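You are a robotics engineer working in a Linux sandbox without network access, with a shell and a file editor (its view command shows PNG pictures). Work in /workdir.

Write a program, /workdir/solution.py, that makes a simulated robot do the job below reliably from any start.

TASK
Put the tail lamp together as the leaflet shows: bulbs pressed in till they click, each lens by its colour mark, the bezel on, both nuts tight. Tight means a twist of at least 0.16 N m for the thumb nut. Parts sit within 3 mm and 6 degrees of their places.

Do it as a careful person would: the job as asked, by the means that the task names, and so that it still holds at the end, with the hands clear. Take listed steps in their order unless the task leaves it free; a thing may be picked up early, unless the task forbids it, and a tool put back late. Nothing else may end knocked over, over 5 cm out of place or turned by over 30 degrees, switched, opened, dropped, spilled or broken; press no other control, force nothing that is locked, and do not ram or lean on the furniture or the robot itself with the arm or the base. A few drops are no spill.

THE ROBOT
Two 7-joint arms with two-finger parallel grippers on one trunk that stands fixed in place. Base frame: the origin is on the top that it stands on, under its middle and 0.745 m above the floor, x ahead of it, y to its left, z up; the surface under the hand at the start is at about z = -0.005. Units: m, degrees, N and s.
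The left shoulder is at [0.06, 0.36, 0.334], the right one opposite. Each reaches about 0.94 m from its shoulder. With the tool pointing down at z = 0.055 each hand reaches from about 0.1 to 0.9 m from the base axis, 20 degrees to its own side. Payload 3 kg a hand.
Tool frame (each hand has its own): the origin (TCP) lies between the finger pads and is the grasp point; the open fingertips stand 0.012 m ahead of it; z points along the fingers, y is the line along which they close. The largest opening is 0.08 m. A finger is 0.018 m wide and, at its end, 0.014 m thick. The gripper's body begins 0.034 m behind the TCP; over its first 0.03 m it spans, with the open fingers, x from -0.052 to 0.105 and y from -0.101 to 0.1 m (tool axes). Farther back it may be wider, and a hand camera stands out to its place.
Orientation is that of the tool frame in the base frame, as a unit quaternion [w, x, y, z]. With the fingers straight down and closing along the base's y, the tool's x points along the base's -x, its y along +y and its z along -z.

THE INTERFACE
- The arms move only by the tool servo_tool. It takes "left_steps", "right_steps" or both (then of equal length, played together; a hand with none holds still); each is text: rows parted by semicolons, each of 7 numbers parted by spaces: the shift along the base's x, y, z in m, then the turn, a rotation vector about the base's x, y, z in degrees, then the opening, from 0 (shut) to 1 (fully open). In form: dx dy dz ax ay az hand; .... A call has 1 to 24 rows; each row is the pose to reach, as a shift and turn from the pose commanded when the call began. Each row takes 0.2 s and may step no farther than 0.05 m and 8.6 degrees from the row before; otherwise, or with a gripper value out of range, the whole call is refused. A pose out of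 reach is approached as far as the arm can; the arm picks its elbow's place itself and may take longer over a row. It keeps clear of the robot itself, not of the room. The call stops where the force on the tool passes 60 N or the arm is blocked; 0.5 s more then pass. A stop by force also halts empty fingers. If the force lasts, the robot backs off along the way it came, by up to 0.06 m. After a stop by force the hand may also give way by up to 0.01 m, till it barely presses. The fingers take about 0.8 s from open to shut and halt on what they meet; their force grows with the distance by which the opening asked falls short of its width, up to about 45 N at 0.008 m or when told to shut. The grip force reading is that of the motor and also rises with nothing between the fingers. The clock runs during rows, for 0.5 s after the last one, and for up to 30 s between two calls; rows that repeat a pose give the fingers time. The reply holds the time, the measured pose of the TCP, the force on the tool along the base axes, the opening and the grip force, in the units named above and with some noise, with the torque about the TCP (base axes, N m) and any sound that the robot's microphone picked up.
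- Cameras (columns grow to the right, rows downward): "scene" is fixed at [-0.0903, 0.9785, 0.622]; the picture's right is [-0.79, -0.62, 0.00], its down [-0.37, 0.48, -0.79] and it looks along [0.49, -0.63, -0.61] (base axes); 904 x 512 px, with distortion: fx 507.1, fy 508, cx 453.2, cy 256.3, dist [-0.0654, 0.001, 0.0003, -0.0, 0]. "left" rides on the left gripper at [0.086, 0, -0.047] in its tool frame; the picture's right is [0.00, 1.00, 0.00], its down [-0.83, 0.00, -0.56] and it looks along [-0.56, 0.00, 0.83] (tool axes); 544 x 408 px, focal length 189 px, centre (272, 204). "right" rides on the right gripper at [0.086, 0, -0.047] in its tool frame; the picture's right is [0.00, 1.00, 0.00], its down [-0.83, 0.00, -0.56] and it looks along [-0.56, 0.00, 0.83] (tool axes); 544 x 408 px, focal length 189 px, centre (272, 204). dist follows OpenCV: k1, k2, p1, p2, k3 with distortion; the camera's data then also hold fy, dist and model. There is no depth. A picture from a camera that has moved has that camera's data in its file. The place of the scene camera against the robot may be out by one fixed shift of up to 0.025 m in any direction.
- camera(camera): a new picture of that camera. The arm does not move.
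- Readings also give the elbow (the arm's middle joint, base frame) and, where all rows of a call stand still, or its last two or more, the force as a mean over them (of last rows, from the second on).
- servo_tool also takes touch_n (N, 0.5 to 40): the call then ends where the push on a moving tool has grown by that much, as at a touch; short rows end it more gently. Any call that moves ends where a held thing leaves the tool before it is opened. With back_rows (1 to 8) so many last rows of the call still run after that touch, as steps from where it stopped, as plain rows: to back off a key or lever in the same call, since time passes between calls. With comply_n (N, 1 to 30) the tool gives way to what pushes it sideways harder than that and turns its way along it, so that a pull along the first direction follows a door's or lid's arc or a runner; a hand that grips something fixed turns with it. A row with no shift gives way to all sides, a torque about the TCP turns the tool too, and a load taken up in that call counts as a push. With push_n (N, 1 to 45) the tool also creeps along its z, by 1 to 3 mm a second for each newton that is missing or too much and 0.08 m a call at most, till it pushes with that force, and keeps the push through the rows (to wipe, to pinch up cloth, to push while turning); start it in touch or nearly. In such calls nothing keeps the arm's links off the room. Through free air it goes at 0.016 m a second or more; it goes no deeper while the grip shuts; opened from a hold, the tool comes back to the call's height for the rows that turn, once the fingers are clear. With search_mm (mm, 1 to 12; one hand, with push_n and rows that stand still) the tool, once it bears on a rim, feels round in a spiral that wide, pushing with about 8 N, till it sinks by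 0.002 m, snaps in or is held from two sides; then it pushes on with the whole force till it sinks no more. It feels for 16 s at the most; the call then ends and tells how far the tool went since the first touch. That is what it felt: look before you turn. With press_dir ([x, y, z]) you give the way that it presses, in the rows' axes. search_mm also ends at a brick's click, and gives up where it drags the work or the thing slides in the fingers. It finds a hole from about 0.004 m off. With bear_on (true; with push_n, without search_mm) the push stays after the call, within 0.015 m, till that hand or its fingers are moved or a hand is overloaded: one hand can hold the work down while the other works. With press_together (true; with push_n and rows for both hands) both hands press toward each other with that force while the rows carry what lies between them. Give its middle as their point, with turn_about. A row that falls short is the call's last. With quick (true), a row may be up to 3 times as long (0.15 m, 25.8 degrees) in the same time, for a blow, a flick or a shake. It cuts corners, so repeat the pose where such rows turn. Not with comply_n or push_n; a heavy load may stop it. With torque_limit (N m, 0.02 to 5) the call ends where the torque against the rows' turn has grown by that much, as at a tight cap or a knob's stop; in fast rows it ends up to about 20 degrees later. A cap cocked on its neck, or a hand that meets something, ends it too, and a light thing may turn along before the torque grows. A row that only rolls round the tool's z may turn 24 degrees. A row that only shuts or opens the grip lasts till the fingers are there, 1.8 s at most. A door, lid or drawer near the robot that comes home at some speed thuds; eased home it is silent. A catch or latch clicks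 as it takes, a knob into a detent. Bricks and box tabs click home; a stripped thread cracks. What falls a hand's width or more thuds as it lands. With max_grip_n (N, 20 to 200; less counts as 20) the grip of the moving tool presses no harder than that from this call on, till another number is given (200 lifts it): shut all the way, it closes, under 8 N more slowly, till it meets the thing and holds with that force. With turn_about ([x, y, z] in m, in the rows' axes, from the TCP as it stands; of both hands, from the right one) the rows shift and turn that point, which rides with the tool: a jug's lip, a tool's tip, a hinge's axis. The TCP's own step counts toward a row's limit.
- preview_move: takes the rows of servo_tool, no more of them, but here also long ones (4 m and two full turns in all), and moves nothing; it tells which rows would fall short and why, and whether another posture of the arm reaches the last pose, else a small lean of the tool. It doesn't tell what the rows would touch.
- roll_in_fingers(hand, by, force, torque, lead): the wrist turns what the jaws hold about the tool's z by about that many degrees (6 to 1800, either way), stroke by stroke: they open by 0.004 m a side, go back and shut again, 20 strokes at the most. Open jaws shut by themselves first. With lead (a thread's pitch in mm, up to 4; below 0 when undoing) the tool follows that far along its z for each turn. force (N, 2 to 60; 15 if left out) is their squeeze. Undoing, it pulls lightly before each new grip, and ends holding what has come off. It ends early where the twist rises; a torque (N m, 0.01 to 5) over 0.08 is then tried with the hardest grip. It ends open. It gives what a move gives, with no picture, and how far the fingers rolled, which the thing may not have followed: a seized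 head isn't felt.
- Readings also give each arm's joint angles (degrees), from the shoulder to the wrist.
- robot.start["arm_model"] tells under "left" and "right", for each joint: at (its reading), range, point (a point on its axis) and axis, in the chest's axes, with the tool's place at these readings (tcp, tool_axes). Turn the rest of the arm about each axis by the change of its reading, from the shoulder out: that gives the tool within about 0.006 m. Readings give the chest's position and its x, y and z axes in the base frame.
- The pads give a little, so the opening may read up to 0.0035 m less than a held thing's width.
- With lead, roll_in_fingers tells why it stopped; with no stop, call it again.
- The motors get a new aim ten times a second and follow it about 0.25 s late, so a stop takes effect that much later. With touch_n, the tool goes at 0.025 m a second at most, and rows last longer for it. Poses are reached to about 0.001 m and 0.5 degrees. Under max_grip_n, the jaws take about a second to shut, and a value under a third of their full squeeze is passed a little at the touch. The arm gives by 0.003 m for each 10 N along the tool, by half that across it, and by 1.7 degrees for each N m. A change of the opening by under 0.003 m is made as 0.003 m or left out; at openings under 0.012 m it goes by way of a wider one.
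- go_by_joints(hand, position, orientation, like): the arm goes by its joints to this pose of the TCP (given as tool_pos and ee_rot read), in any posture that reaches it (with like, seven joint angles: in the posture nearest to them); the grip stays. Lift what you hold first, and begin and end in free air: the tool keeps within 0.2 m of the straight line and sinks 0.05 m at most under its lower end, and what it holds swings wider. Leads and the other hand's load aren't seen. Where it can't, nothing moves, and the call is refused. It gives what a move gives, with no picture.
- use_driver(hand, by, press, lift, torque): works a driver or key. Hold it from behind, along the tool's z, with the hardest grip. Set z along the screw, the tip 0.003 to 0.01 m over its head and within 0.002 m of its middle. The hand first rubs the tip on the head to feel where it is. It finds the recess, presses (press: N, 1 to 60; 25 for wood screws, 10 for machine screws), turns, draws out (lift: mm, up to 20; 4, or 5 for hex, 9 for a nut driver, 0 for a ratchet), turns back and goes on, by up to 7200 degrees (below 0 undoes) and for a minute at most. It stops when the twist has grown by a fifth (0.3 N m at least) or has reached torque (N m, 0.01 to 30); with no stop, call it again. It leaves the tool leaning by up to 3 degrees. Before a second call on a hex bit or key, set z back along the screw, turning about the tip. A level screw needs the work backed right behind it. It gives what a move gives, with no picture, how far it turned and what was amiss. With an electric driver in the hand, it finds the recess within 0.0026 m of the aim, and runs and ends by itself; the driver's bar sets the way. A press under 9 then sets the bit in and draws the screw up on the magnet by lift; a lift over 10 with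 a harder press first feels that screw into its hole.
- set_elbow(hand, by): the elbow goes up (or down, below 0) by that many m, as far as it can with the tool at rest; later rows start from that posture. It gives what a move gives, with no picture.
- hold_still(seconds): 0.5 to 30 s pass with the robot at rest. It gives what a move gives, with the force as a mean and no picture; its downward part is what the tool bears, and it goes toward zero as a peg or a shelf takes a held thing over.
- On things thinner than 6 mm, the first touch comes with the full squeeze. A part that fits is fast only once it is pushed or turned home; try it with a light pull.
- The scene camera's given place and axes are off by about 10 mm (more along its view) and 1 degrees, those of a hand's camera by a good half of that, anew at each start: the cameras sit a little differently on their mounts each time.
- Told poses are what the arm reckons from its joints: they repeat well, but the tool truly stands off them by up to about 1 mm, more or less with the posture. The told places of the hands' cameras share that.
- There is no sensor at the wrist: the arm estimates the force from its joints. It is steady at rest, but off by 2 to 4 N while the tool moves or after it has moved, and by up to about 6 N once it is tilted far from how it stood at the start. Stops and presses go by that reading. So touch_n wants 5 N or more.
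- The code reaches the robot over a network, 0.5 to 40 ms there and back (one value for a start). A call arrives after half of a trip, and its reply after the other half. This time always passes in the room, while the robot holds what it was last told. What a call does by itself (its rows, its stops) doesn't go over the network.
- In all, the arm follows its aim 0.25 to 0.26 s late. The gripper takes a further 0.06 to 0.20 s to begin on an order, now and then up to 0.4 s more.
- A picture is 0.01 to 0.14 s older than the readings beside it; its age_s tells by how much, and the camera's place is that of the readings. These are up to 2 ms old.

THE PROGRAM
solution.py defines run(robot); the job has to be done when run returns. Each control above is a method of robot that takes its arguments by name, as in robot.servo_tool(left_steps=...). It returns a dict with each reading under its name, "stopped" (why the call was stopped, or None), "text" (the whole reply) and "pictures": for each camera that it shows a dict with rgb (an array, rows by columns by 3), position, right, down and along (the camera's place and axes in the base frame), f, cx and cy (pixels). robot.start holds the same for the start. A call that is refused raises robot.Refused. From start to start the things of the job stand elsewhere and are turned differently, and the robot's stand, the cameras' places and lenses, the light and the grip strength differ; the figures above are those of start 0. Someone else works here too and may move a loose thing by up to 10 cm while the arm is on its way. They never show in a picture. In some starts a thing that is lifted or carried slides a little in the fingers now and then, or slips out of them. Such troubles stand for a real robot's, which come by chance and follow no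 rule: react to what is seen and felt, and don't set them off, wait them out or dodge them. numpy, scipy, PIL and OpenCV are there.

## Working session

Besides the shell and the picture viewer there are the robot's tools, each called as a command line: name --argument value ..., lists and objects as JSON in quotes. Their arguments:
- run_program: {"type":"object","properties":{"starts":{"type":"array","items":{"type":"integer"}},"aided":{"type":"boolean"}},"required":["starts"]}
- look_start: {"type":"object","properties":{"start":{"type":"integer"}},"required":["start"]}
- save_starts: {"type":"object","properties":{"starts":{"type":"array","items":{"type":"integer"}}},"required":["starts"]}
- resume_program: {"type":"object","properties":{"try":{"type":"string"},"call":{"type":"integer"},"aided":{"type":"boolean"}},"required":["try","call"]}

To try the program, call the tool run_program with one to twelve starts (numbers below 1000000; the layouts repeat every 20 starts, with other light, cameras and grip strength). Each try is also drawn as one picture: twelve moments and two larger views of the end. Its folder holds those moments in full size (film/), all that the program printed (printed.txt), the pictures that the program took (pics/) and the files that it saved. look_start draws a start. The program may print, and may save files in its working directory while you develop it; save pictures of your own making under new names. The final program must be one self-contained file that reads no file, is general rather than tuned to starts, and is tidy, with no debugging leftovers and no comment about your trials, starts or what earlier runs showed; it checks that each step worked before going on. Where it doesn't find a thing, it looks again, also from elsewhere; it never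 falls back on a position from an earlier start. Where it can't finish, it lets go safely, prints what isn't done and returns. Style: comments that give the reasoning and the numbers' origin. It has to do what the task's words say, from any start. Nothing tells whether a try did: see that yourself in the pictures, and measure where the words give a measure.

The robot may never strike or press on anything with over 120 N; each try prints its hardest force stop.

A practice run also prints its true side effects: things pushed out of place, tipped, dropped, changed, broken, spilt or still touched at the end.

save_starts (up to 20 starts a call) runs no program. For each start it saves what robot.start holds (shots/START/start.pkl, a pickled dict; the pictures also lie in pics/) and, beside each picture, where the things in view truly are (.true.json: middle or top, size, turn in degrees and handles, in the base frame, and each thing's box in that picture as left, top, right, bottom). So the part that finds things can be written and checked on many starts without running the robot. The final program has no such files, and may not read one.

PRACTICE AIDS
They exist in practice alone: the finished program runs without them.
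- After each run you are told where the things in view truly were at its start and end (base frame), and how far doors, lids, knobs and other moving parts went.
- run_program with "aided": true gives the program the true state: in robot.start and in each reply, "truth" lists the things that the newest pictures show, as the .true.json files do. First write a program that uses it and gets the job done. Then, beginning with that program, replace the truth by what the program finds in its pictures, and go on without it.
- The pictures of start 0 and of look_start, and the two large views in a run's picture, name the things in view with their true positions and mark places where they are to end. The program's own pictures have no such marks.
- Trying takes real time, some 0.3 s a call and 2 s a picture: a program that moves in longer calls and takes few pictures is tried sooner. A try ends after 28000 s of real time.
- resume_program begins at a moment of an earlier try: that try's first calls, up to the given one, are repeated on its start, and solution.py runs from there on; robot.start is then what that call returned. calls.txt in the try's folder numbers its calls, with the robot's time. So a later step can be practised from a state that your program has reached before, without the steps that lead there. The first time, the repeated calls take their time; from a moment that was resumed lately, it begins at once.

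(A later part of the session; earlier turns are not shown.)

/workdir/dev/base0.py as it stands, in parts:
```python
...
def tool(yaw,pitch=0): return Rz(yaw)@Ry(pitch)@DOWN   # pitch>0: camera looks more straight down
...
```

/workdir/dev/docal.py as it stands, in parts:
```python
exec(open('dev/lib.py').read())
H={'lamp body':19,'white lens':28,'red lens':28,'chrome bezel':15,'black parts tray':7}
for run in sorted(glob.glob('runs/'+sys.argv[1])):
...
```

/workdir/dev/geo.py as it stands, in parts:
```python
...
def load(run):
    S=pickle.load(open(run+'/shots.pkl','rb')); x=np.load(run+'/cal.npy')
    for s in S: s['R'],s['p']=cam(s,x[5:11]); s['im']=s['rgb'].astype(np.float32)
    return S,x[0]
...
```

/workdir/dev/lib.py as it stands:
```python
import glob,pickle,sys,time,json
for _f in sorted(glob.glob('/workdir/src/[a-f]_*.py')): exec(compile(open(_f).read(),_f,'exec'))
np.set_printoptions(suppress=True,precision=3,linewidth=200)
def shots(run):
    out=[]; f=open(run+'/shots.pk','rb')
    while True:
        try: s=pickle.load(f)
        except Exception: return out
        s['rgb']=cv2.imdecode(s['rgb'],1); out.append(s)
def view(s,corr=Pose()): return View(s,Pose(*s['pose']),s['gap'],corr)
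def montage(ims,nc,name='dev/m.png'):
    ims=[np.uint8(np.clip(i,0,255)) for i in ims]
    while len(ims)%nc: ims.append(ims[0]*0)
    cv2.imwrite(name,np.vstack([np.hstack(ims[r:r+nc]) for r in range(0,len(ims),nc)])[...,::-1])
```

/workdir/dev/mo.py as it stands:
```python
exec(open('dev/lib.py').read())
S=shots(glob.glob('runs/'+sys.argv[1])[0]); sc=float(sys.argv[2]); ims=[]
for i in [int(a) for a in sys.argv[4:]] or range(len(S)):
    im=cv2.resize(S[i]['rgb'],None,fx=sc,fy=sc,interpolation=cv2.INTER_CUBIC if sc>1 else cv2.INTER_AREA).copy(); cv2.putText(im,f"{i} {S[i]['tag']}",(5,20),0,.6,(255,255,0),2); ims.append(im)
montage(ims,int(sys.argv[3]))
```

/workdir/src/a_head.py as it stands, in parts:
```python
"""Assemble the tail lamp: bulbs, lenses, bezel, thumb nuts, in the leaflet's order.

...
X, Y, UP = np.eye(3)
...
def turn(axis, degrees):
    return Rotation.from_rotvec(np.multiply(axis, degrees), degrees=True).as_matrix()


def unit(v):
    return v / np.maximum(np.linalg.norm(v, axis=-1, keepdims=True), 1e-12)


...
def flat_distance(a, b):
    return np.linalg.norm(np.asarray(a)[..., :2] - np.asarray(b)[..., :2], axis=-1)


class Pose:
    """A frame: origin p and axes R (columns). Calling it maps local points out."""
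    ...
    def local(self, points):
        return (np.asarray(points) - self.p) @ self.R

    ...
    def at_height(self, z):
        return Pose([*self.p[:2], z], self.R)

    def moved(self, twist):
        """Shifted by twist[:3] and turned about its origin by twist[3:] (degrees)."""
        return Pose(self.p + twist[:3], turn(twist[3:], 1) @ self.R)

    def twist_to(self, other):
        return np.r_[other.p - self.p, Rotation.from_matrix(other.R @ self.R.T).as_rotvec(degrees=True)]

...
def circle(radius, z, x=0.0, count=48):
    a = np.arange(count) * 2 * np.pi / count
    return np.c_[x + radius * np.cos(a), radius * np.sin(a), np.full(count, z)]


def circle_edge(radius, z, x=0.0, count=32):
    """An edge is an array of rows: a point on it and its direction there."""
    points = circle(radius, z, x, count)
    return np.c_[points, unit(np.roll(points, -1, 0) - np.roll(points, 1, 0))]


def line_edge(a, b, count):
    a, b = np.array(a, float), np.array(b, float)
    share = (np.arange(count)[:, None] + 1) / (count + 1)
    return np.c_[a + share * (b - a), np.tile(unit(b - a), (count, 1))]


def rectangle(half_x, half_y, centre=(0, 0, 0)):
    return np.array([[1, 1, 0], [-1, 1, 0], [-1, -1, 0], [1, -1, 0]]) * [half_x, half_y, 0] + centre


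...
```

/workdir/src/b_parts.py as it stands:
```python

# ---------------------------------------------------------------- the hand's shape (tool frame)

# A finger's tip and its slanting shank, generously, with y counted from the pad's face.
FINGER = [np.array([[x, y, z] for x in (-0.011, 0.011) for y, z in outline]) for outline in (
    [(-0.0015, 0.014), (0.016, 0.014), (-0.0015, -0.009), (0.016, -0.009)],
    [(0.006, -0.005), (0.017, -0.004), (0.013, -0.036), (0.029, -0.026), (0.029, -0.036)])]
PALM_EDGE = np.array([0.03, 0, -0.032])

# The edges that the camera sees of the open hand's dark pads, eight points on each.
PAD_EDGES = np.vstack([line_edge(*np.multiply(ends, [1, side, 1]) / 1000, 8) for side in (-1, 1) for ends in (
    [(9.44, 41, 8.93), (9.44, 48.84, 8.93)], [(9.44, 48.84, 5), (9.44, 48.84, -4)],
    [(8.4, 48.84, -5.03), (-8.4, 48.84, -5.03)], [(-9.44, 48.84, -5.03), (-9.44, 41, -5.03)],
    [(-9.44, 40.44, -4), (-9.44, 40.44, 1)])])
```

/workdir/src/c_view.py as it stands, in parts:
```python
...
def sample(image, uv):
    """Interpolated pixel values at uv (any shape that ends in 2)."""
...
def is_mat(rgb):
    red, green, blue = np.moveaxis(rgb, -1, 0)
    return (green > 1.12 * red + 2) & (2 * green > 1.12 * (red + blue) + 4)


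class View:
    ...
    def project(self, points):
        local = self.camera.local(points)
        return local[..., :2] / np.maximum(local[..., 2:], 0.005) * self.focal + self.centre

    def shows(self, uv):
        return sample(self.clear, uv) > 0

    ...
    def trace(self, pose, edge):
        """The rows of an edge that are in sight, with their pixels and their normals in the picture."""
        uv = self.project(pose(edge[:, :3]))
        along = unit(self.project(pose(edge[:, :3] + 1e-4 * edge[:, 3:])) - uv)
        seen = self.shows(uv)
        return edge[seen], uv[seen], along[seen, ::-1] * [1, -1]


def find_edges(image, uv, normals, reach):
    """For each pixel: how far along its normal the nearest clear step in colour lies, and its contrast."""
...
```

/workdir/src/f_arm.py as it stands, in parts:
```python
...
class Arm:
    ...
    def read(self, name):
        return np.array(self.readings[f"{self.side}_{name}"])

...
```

View /workdir/dev/m.png

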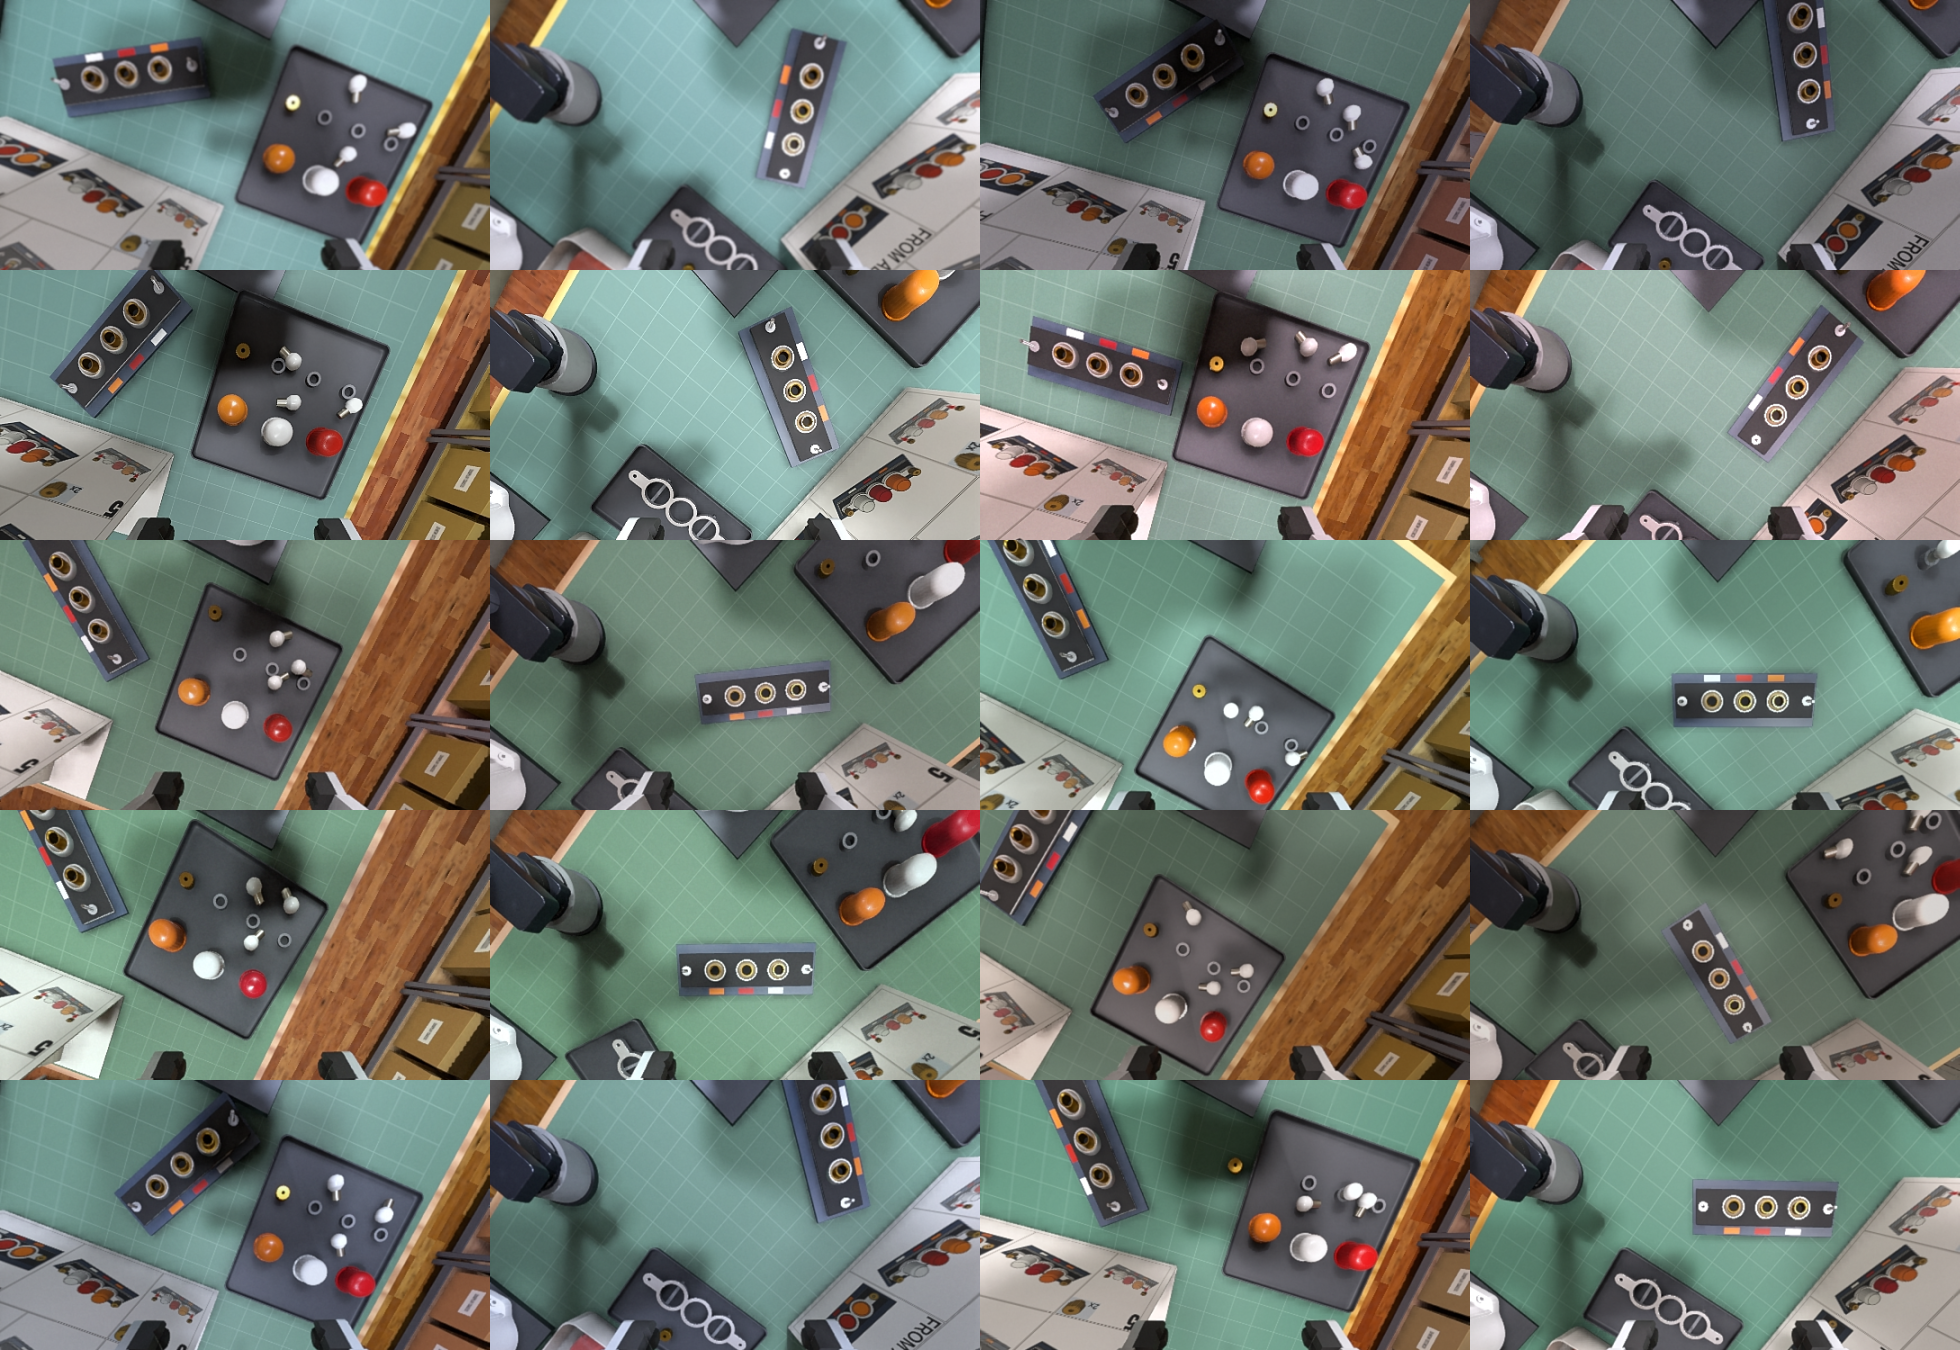

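```bash
cd /workdir; cat > dev/z.py <<'E'
exec(open('dev/lib.py').read())
for run in sorted(glob.glob('runs/014*')):
    S=shots(run); p,R,z=pickle.load(open(run+'/cal.pk','rb')); V=[view(s,Pose(p,R)) for s in S]
    px=np.vstack([v.rgb[::3,::3].reshape(-1,3) for v in V[:6]]); px=px[px.max(1)<245]; m=px.min(1); w=np.median(px[m>np.percentile(m,93)]/px[m>np.percentile(m,93)].mean(1,keepdims=True),0)
    out={}
    for s,v in list(zip(S,V)):
        for t in s['truth']:
            c=np.array(t['centre']); n=t['name'].replace('black parts ','').replace(' lens','')
            if n=='thumb nut': c=c+[.008,0,.009]
            elif n=='tray': c=c+turn(UP,t['yaw'])@[.07,-.12,-.003]
            elif n in('red','orange','white'): c=c+[0,0,.015]
            else: continue
            uv=v.project(c)[None]
            if v.shows(uv)[0] and flat_distance(c,v.camera.p)<.15: out.setdefault(n,[]).append(sample(v.rgb,uv)[0]/w)
        g=(v.rgb/w)[is_mat(v.rgb/w)]; out.setdefault('mat',[]).append(np.median(g,0))
    o=''
    for n in ('mat','tray','thumb nut','orange','red','white'):
        h=cv2.cvtColor(np.float32(out[n])[None],cv2.COLOR_RGB2HSV)[0]; h[:,0]=(h[:,0]+90)%360-90
        o+=f" {n[-5:]} "+(f"h{h[:,0].min():.0f}..{h[:,0].max():.0f}" if n not in('tray','white') else '')+f" s{np.median(h[:,1]):.2f} v{h[:,2].min():.0f}-{h[:,2].max():.0f}|"
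    print(run[-3:],w.round(2),o)
E
python dev/z.py; python dev/mo.py 014_start103 0.9 4 6 7 8 9 10 11 13 14
```

```text
100 [0.99 0.98 1.03]  mat h168..172 s0.25 v130-170| tray  s0.06 v54-132| b nut h40..64 s0.67 v89-257| range h28..33 s0.65 v198-234| red h4..6 s0.86 v171-215| white  s0.03 v246-259|
101 [0.99 0.97 1.04]  mat h144..148 s0.23 v93-124| tray  s0.06 v58-117| b nut h36..70 s0.67 v70-239| range h25..30 s0.65 v187-234| red h-3..-3 s0.67 v216-216| white  s0.02 v199-244|
102 [1.   1.   0.99]  mat h169..174 s0.23 v119-171| tray  s0.08 v65-122| b nut h38..54 s0.68 v86-241| range h28..35 s0.82 v111-253| red h3..4 s0.75 v168-227| white  s0.02 v220-257|
103 [1.06 0.96 0.99]  mat h144..158 s0.23 v89-186| tray  s0.07 v39-127| b nut h30..41 s0.67 v56-205| range h22..30 s0.66 v233-240| red h-7..-4 s0.83 v215-239| white  s0.04 v230-258|
104 [1.01 0.98 1.  ]  mat h137..142 s0.21 v106-148| tray  s0.04 v35-86| b nut h36..39 s0.71 v71-122| range h29..31 s0.69 v200-216| red h2..3 s0.76 v174-196| white  s0.01 v208-237|
105 [0.99 1.02 1.  ]  mat h154..159 s0.24 v128-168| tray  s0.09 v65-97| b nut h40..120 s0.72 v105-241| range h32..35 s0.65 v251-256| red h7..8 s0.95 v144-177| white  s0.03 v238-254|
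106 [0.97 1.02 1.02]  mat h134..137 s0.21 v135-172| tray  s0.05 v47-71| b nut h31..39 s0.76 v71-153| range h20..26 s0.78 v84-249| red h-6..-5 s0.81 v161-219| white  s0.02 v88-254|
107 [1.05 0.99 0.96]  mat h144..150 s0.20 v91-141| tray  s0.20 v10-113| b nut h33..41 s0.69 v81-198| range h28..29 s0.57 v203-223| red h0..2 s0.79 v176-200| white  s0.03 v190-231|
108 [0.96 0.98 1.05]  mat h150..153 s0.22 v125-169| tray  s0.12 v58-127| b nut h38..53 s0.73 v93-249| range h18..29 s0.67 v189-257| red h-6..-6 s0.52 v223-223| white  s0.03 v201-248|
109 [1.01 0.99 1.  ]  mat h151..156 s0.29 v117-156| tray  s0.06 v62-130| b nut h38..42 s0.76 v94-175| range h25..35 s0.78 v224-252| red h-1..-1 s0.80 v210-242| white  s0.01 v96-257|
```

View /workdir/dev/m.png

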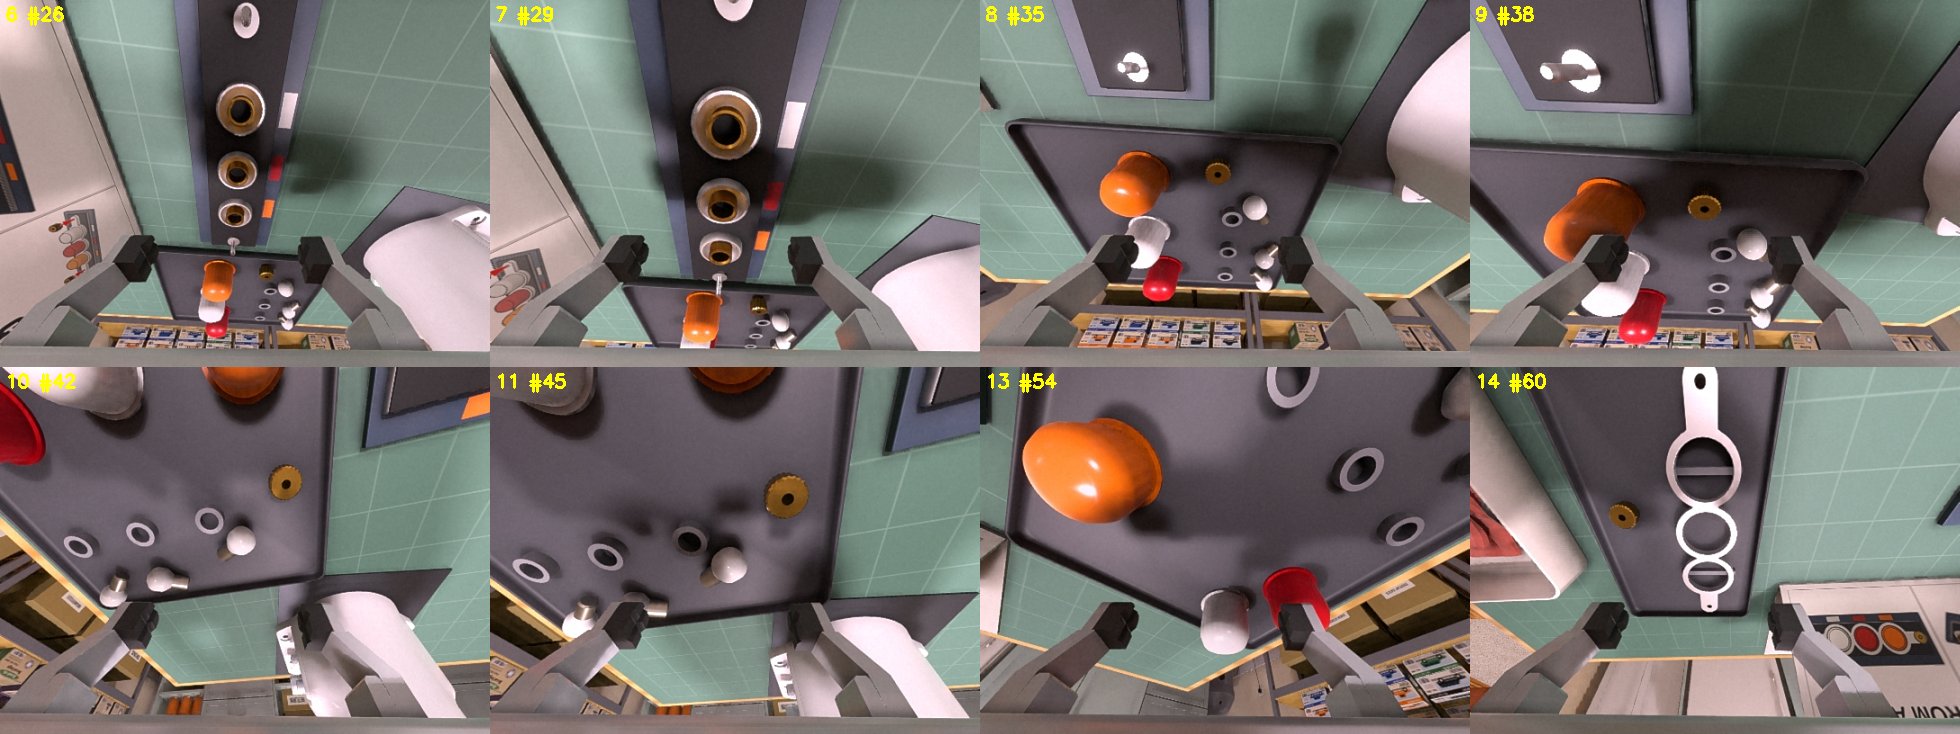

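```bash
cd /workdir; cat >> dev/lib.py <<'E'
def load(run):
    S=shots(run); p,R,z=pickle.load(open(run+'/cal.pk','rb')); V=[view(s,Pose(p,R)) for s in S]
    for s,v in zip(S,V): v.truth=s['truth'] or []; v.tag=s['tag']
    return V,z
def true(v,name): return [t for t in v.truth if name in t['name']]
def crop(v,p,half,size=300,marks=(),gamma=.8):
    c=v.project(np.array(p)); sc=size/(2*half*v.focal/v.camera.local(p)[2]); M=np.array([[sc,0,size/2-sc*c[0]],[0,sc,size/2-sc*c[1]]])
    im=np.uint8(255*(np.clip(cv2.warpAffine(v.rgb,M,(size,size),flags=cv2.INTER_CUBIC),0,255)/255)**gamma)
    for uv,col in marks:
        for u in uv: cv2.circle(im,np.int32(np.round((u-c)*sc+size/2)),1,col,-1)
    return im
E
cat > dev/z.py <<'E'
exec(open('dev/lib.py').read())
ims=[]
for st in (105,108):
    V,z=load(f'runs/014_start{st}'); v=V[14]; t=true(v,'bezel')[0]; P=Pose([*t['centre'][:2],z+.019],turn(UP,t['yaw']))
    G=np.stack([*np.meshgrid(np.arange(-.13,.03,.0001),np.arange(.036,-.036,-.0001)),np.zeros((720,1600))],-1)
    im=np.uint8(cv2.remap(v.rgb,np.float32(v.project(P(G))),None,cv2.INTER_CUBIC).clip(0,255))
    for x in range(0,1600,100): cv2.line(im,(x,350),(x,370),(255,0,0)); cv2.putText(im,str(x//10-130),(x,345),0,.5,(255,0,0))
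    for y in range(60,720,100): cv2.line(im,(300,y),(320,y),(255,0,0));cv2.line(im,(730,y),(750,y),(255,0,0))
    if st==105: ims.append(im)
row=[]
for st,i,n in ((103,9,'orange'),(108,13,'white'),(108,12,'red lens'),(104,13,'white'),(103,11,'bulb'),(108,11,'bulb'),(104,11,'bulb'),(103,11,'nut')):
    V,z=load(f'runs/014_start{st}'); v=V[i]; t=min(true(v,n),key=lambda t:np.linalg.norm(t['centre']-v.camera.p)); row.append(crop(v,t['centre'],.05 if 'lens' in t['name'] else .035,400))
ims+=[np.hstack(row[:4]),np.hstack(row[4:])]
montage([np.vstack(ims)],1)
E
python dev/z.py
```

```text
(no output)
```

View /workdir/dev/m.png

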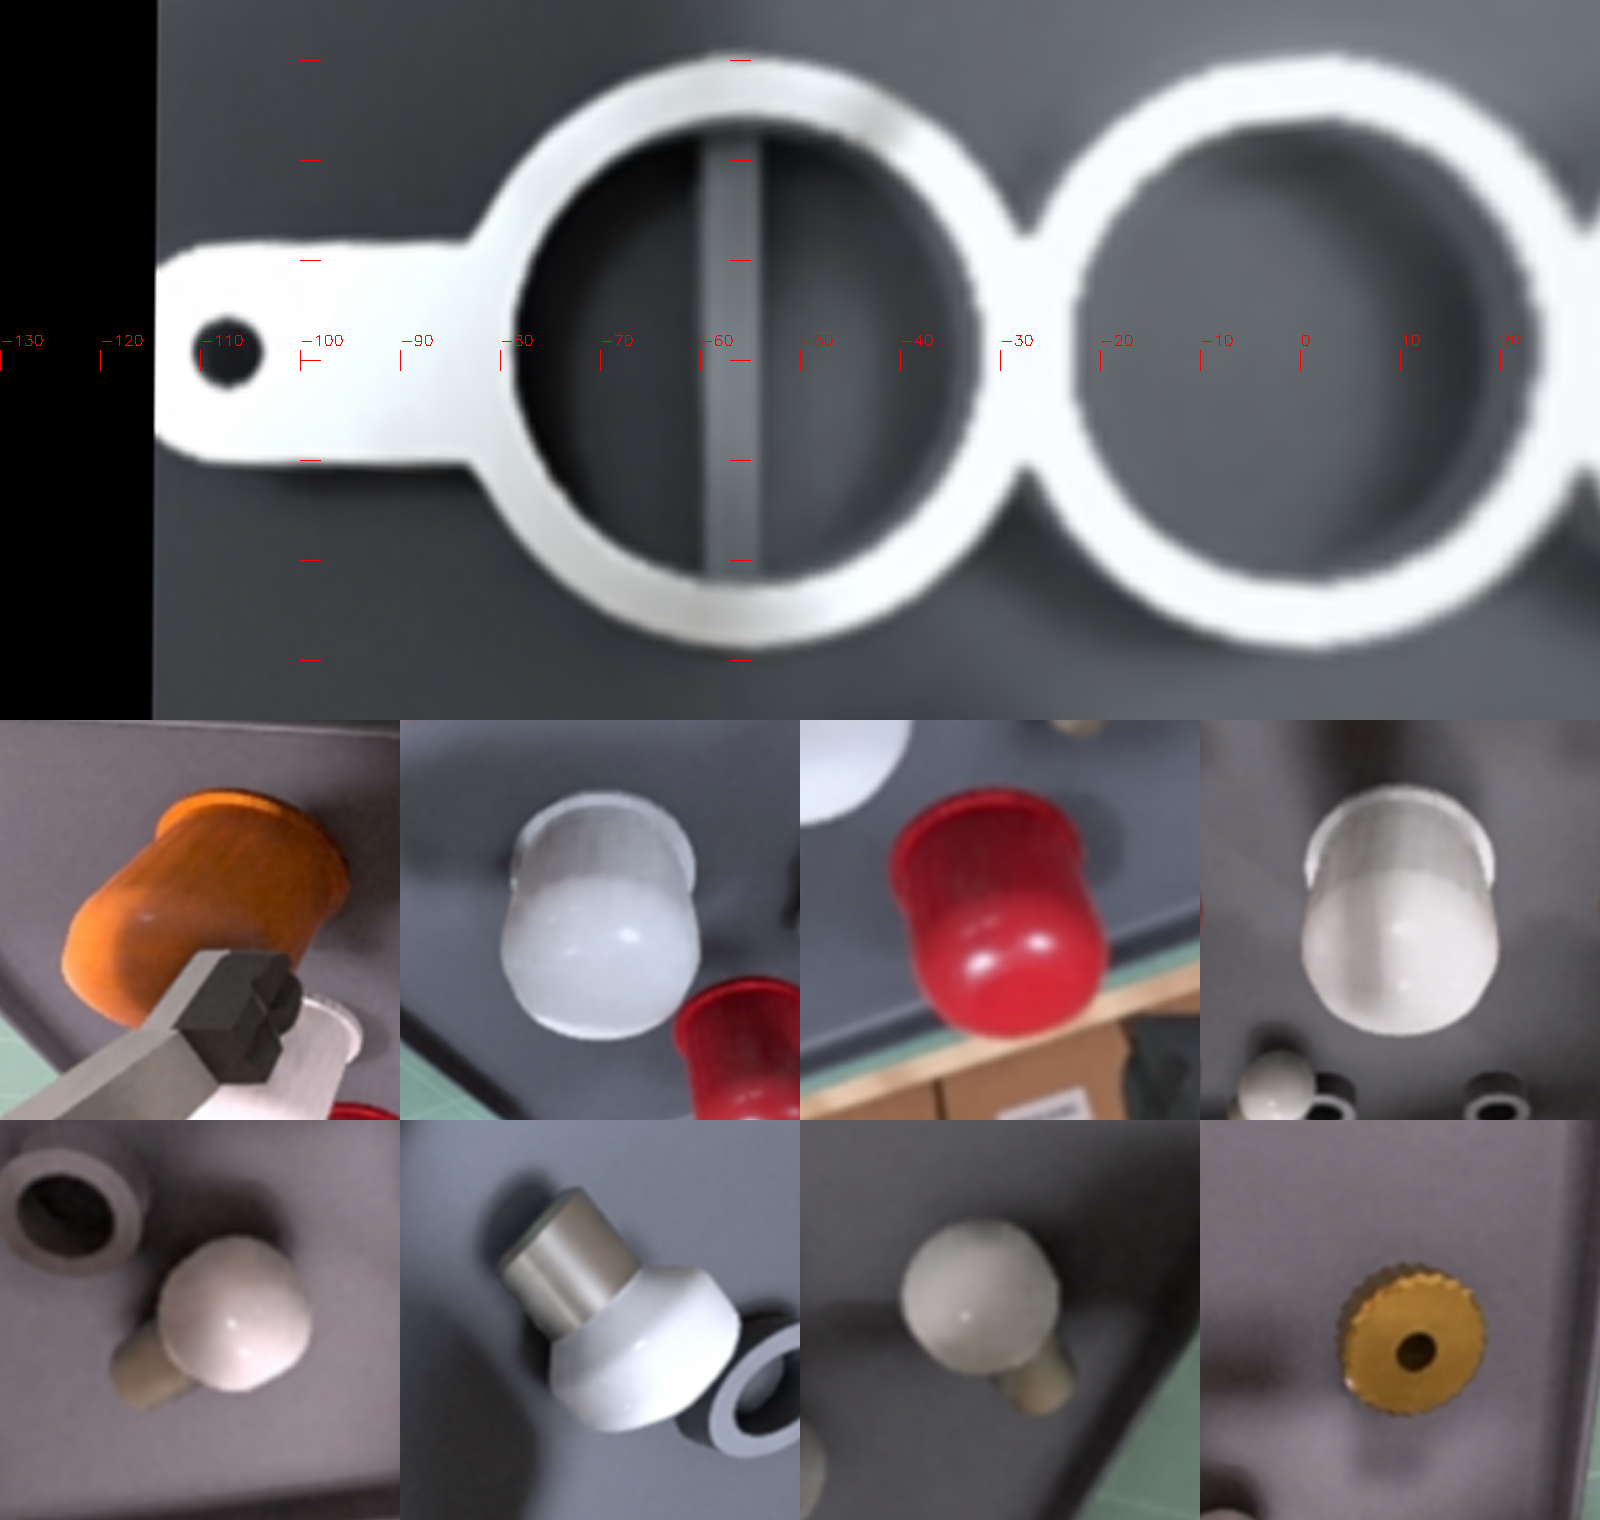

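```bash
cd /workdir; cat >> src/b_parts.py <<'E'


# ---------------------------------------------------------------- the things' shapes, measured in close-ups

class Shape:
    """Convex pieces, of which the later may hide the earlier, and further edges on their faces."""

    def __init__(self, pieces=(), edges=()):
        self.pieces, self.edges = list(pieces), np.vstack([np.zeros((0, 6)), *edges])


def turned(*profile, x=0.0):
    """A convex solid of revolution from pairs of radius and height in mm."""
    return np.vstack([circle(radius / 1000, z / 1000, x) for radius, z in profile])


def block(half_x, half_y, bottom, top):
    return np.vstack([rectangle(half_x, half_y, (0, 0, z)) for z in (bottom, top)])


SOCKETS, STUDS = (-0.056, 0.0, 0.056), (-0.108, 0.108)  # along the body and the bezel
MARKS = np.array([[x, -0.04, 0.008] for x in SOCKETS])
E
cat >> src/c_view.py <<'E'


def visible_edges(shape, pose, view):
    """The shape's outlines as this view has them, and its further edges, less what it hides itself."""
    edges = [shape.edges]
    for piece in shape.pieces:
        uv = np.float32(view.project(pose(piece)))
        hull = cv2.convexHull(uv, returnPoints=False).ravel()
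        loop = np.r_[hull, hull[0]]
        sides = np.diff(uv[loop], axis=0)
        outward = unit(sides)[:, ::-1] * [1, -1]
        limits = (uv[hull] * outward).sum(1) + 1
        edges[1:] = [edge[(view.project(pose(edge[:, :3])) @ outward.T > limits).any(1)] for edge in edges[1:]]
        run = np.r_[0, np.cumsum(np.linalg.norm(sides, axis=1))]
        stations = np.linspace(0, run[-1], int(np.clip(run[-1] / 3, 12, 48)), endpoint=False)
        before, at, after = (np.transpose([np.interp((stations + ahead) % run[-1], run, c) for c in piece[loop].T])
                             for ahead in (-0.5, 0, 0.5))
        edges.append(np.c_[at, unit(after - before)])
    return np.vstack(edges)


def fit(shape, pose, views, play, reaches=(6, 4, 2, 2)):
    """Pull a shape onto the edges in the views; play says by how much each part of a twist may be off.

    Returns the pose and the share of the shape's edges that the pictures bear out.
    """
    first, support = pose, 0.0
    for reach in reaches:
        slopes, offsets, strengths = [], [], []
        for view in views:
            edge, uv, normals = view.trace(pose, visible_edges(shape, pose, view))
            if len(edge) > 5:
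                offset, contrast = find_edges(view.rgb, uv, normals, reach)
                offsets.append(offset)
                strengths.append(np.clip(contrast / 0.08 - 0.25, 0, 1))
                slopes.append([100 * ((view.project(pose.moved(nudge)(edge[:, :3])) - uv) * normals).sum(1)
                               for nudge in np.diag(play) / 100])
        if not offsets:
            return first, 0.0
        slopes, offsets, strengths = np.hstack(slopes), np.hstack(offsets), np.hstack(strengths)
        used, step = first.twist_to(pose) / play, np.zeros(6)
        for tolerance in (reach, reach / 2, reach / 4, reach / 4):
            weights = strengths / (1 + ((offsets - step @ slopes) / tolerance) ** 2) ** 2
            step = np.linalg.solve(slopes * weights @ slopes.T + np.eye(6), slopes * weights @ offsets - used)
        pose = pose.moved(step * play)
        support = np.mean(strengths * np.exp(-(offsets - step @ slopes) ** 2))
    return pose, support
E
cat > dev/prof.py <<'E'
exec(open('dev/lib.py').read())
D=[load(r) for r in sorted(glob.glob('runs/014*'))]
FLAT=np.array([.01,.01,.0002,.01,.01,5])
def bulb(g): return Shape([turned((g[0],g[1]),(g[0],g[2])),turned((g[0],g[2]),(g[3],g[4]),(g[5],g[6]),(g[5],g[7]),(g[8],g[9]),(g[10],g[11]))])
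def lens(g): return Shape([turned((g[0],-24),(g[0],g[1])),turned((g[2],g[1]),(g[2],g[3]),(g[4],g[5]),(g[6],g[7]))])
def nut(g): return Shape([turned((g[0],g[1]),(g[0],g[2]))],[circle_edge(g[3]/1e3,g[2]/1e3,count=12)])
def body(g):
    P=[block(g[0]/1e3,g[1]/1e3,0,g[2]/1e3),block(g[3]/1e3,g[4]/1e3,g[2]/1e3,g[5]/1e3)]
    for x in SOCKETS: P+=[turned((g[6],g[7]),(g[8],g[9]),x=x)]
    for x in STUDS: P+=[turned((g[10],g[11]),x=x),turned((g[12],19),(g[12],g[13]),x=x)]
    return Shape(P,[circle_edge(g[14]/1e3,g[15]/1e3,x,16) for x in SOCKETS]+[circle_edge(g[16]/1e3,g[17]/1e3,x,24) for x in SOCKETS])
def bezel(g):
    E=[circle_edge(g[0]/1e3,g[4]/1e3,x) for x in SOCKETS]+[circle_edge(g[2]/1e3,g[4]/1e3,x,12) for x in STUDS]
    for x in SOCKETS: e=circle_edge(g[1]/1e3,g[4]/1e3,x); E.append(e[abs(e[:,1])>.013])
    for x in STUDS: e=circle_edge(g[3]/1e3,g[4]/1e3,x,16); E.append(e[abs(e[:,0])>.108]); E+=[line_edge((x,y/1e3,g[4]/1e3),(x*.8,y/1e3,g[4]/1e3),6) for y in(-g[3],g[3])]
    return Shape([],E)
def learn(name,make,g,sig):
    g0=g=np.array(g,float); items=[]
    for V,z in D:
        for v in V[6:]:
            for t in true(v,name):
                c=np.array(t['centre']); 
                if np.linalg.norm(c-v.camera.p)>(.25 if name in('body','bezel') else .17) or not v.shows(v.project(c)[None])[0]: continue
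                play=FLAT.copy()
                if name=='bulb':
                    if abs(t['centre'][2]-z-.0155)>.002: continue
                    play[2:5]=[.0005,1,1]; C=[]
                    for y in range(0,360,45):
                        R=turn(UP,y)@turn(Y,78); C.append(fit(make(g),Pose(c+R[:,2]*.008,R).at_height(z+.0165),[v],play*[1,1,1,1,1,6]))
                    p,s=max(C,key=lambda a:a[1])
                else:
                    h={'lens':.028,'nut':.013,'body':0,'bezel':.015}[name]
                    if name=='nut' and abs(c[2]-z-h)>.002: continue
                    p,s=fit(make(g),Pose([*c[:2],z+h],turn(UP,t['yaw'])),[v],play)
                if s>.35: items.append([p,v,play,c])
    items=items[::max(1,len(items)//40)]
    for it in range(6):
        A=np.diag(1/np.square(sig*np.ones(len(g)))); b=A@(g0-g); sup=[]; sh=make(g); E=[]
        for item in items:
            p,v,play,c=item; p,s=fit(sh,p,[v],play,(2,2)); sup.append(s); E.append((p.p-p.axis*(.008 if name=='bulb' else 0)-c)@v.tool.R*[1e3,1e3,0])
            e,uv,n=v.trace(p,visible_edges(sh,p,v)); o,ct=find_edges(v.rgb,uv,n,3); w=np.clip(ct/.08-.25,0,1)/(1+(o/1.)**2)**2; J=[]
            for k in range(len(g)):
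                e2,uv2,n2=v.trace(p,visible_edges(make(g+np.eye(len(g))[k]*.02),p,v)); j=np.linalg.norm(uv[:,None]-uv2,axis=2).argmin(1); d=((uv2[j]-uv)*n).sum(1)/.02; J.append(d*(np.linalg.norm(uv2[j]-uv,axis=1)<.6))
            J=np.array(J); K=np.array([100*((v.project(p.moved(d)(e[:,:3]))-uv)*n).sum(1) for d in np.diag(play)/100]); Hi=np.linalg.inv(K*w@K.T+np.eye(6)*10); C=J*w@K.T
            A+=J*w@J.T-C@Hi@C.T; b+=J*w@o-C@Hi@(K*w@o)
        g=g+np.linalg.solve(A,b)
    print(name,len(items),g.round(1),'support',np.percentile(sup,[10,50]).round(2),'err',np.median(E,0).round(2),np.median(np.abs(E),0).round(2))
learn('bulb',bulb,[7.5,-28.5,-12.5,11.5,-7,12.5,-2,3,10,8.5,4,12.5],1)
learn('lens',lens,[26,-21,23,14,19,20.5,10,24],1)
learn('nut',nut,[11.7,-3,9,3],2)
learn('body',body,[128,48,8,122,31,16,16,16,19,23.5,8,19,3,38,8,30,15.5,23.5],1)
learn('bezel',bezel,[23.5,29.5,3.7,11,4],1)
E
time python dev/prof.py
```

```text
bulb 52 [  7.4 -27.9 -11.8  11.6  -6.2  12.4  -3.2   3.9  10.2   8.1   4.3  12. ] support [0.52 0.75] err [-0.27  0.04  0.  ] [0.66 0.95 0.  ]
lens 52 [ 26.2 -22.   23.1  10.2  19.1  18.4   9.7  23.4] support [0.72 0.82] err [-0.3  -0.03  0.  ] [0.44 0.39 0.  ]
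nut 33 [11.  -3.2  9.3  2.9] support [0.7  0.81] err [0.14 0.43 0.  ] [0.49 0.68 0.  ]
body 21 [127.6  47.5   8.2 120.9  30.4  15.6  15.   16.6  18.5  23.5   8.2  19.2   2.8  37.2   8.2  28.9  16.5  23.1] support [0.67 0.76] err [-0.11 -0.05  0.  ] [0.42 0.27 0.  ]
bezel 20 [23.5 29.5  3.4 11.   3.9] support [0.91 0.95] err [-0.47  0.4   0.  ] [0.47 0.73 0.  ]
real	0m30.622s
user	0m30.318s
sys	0m0.499s
```

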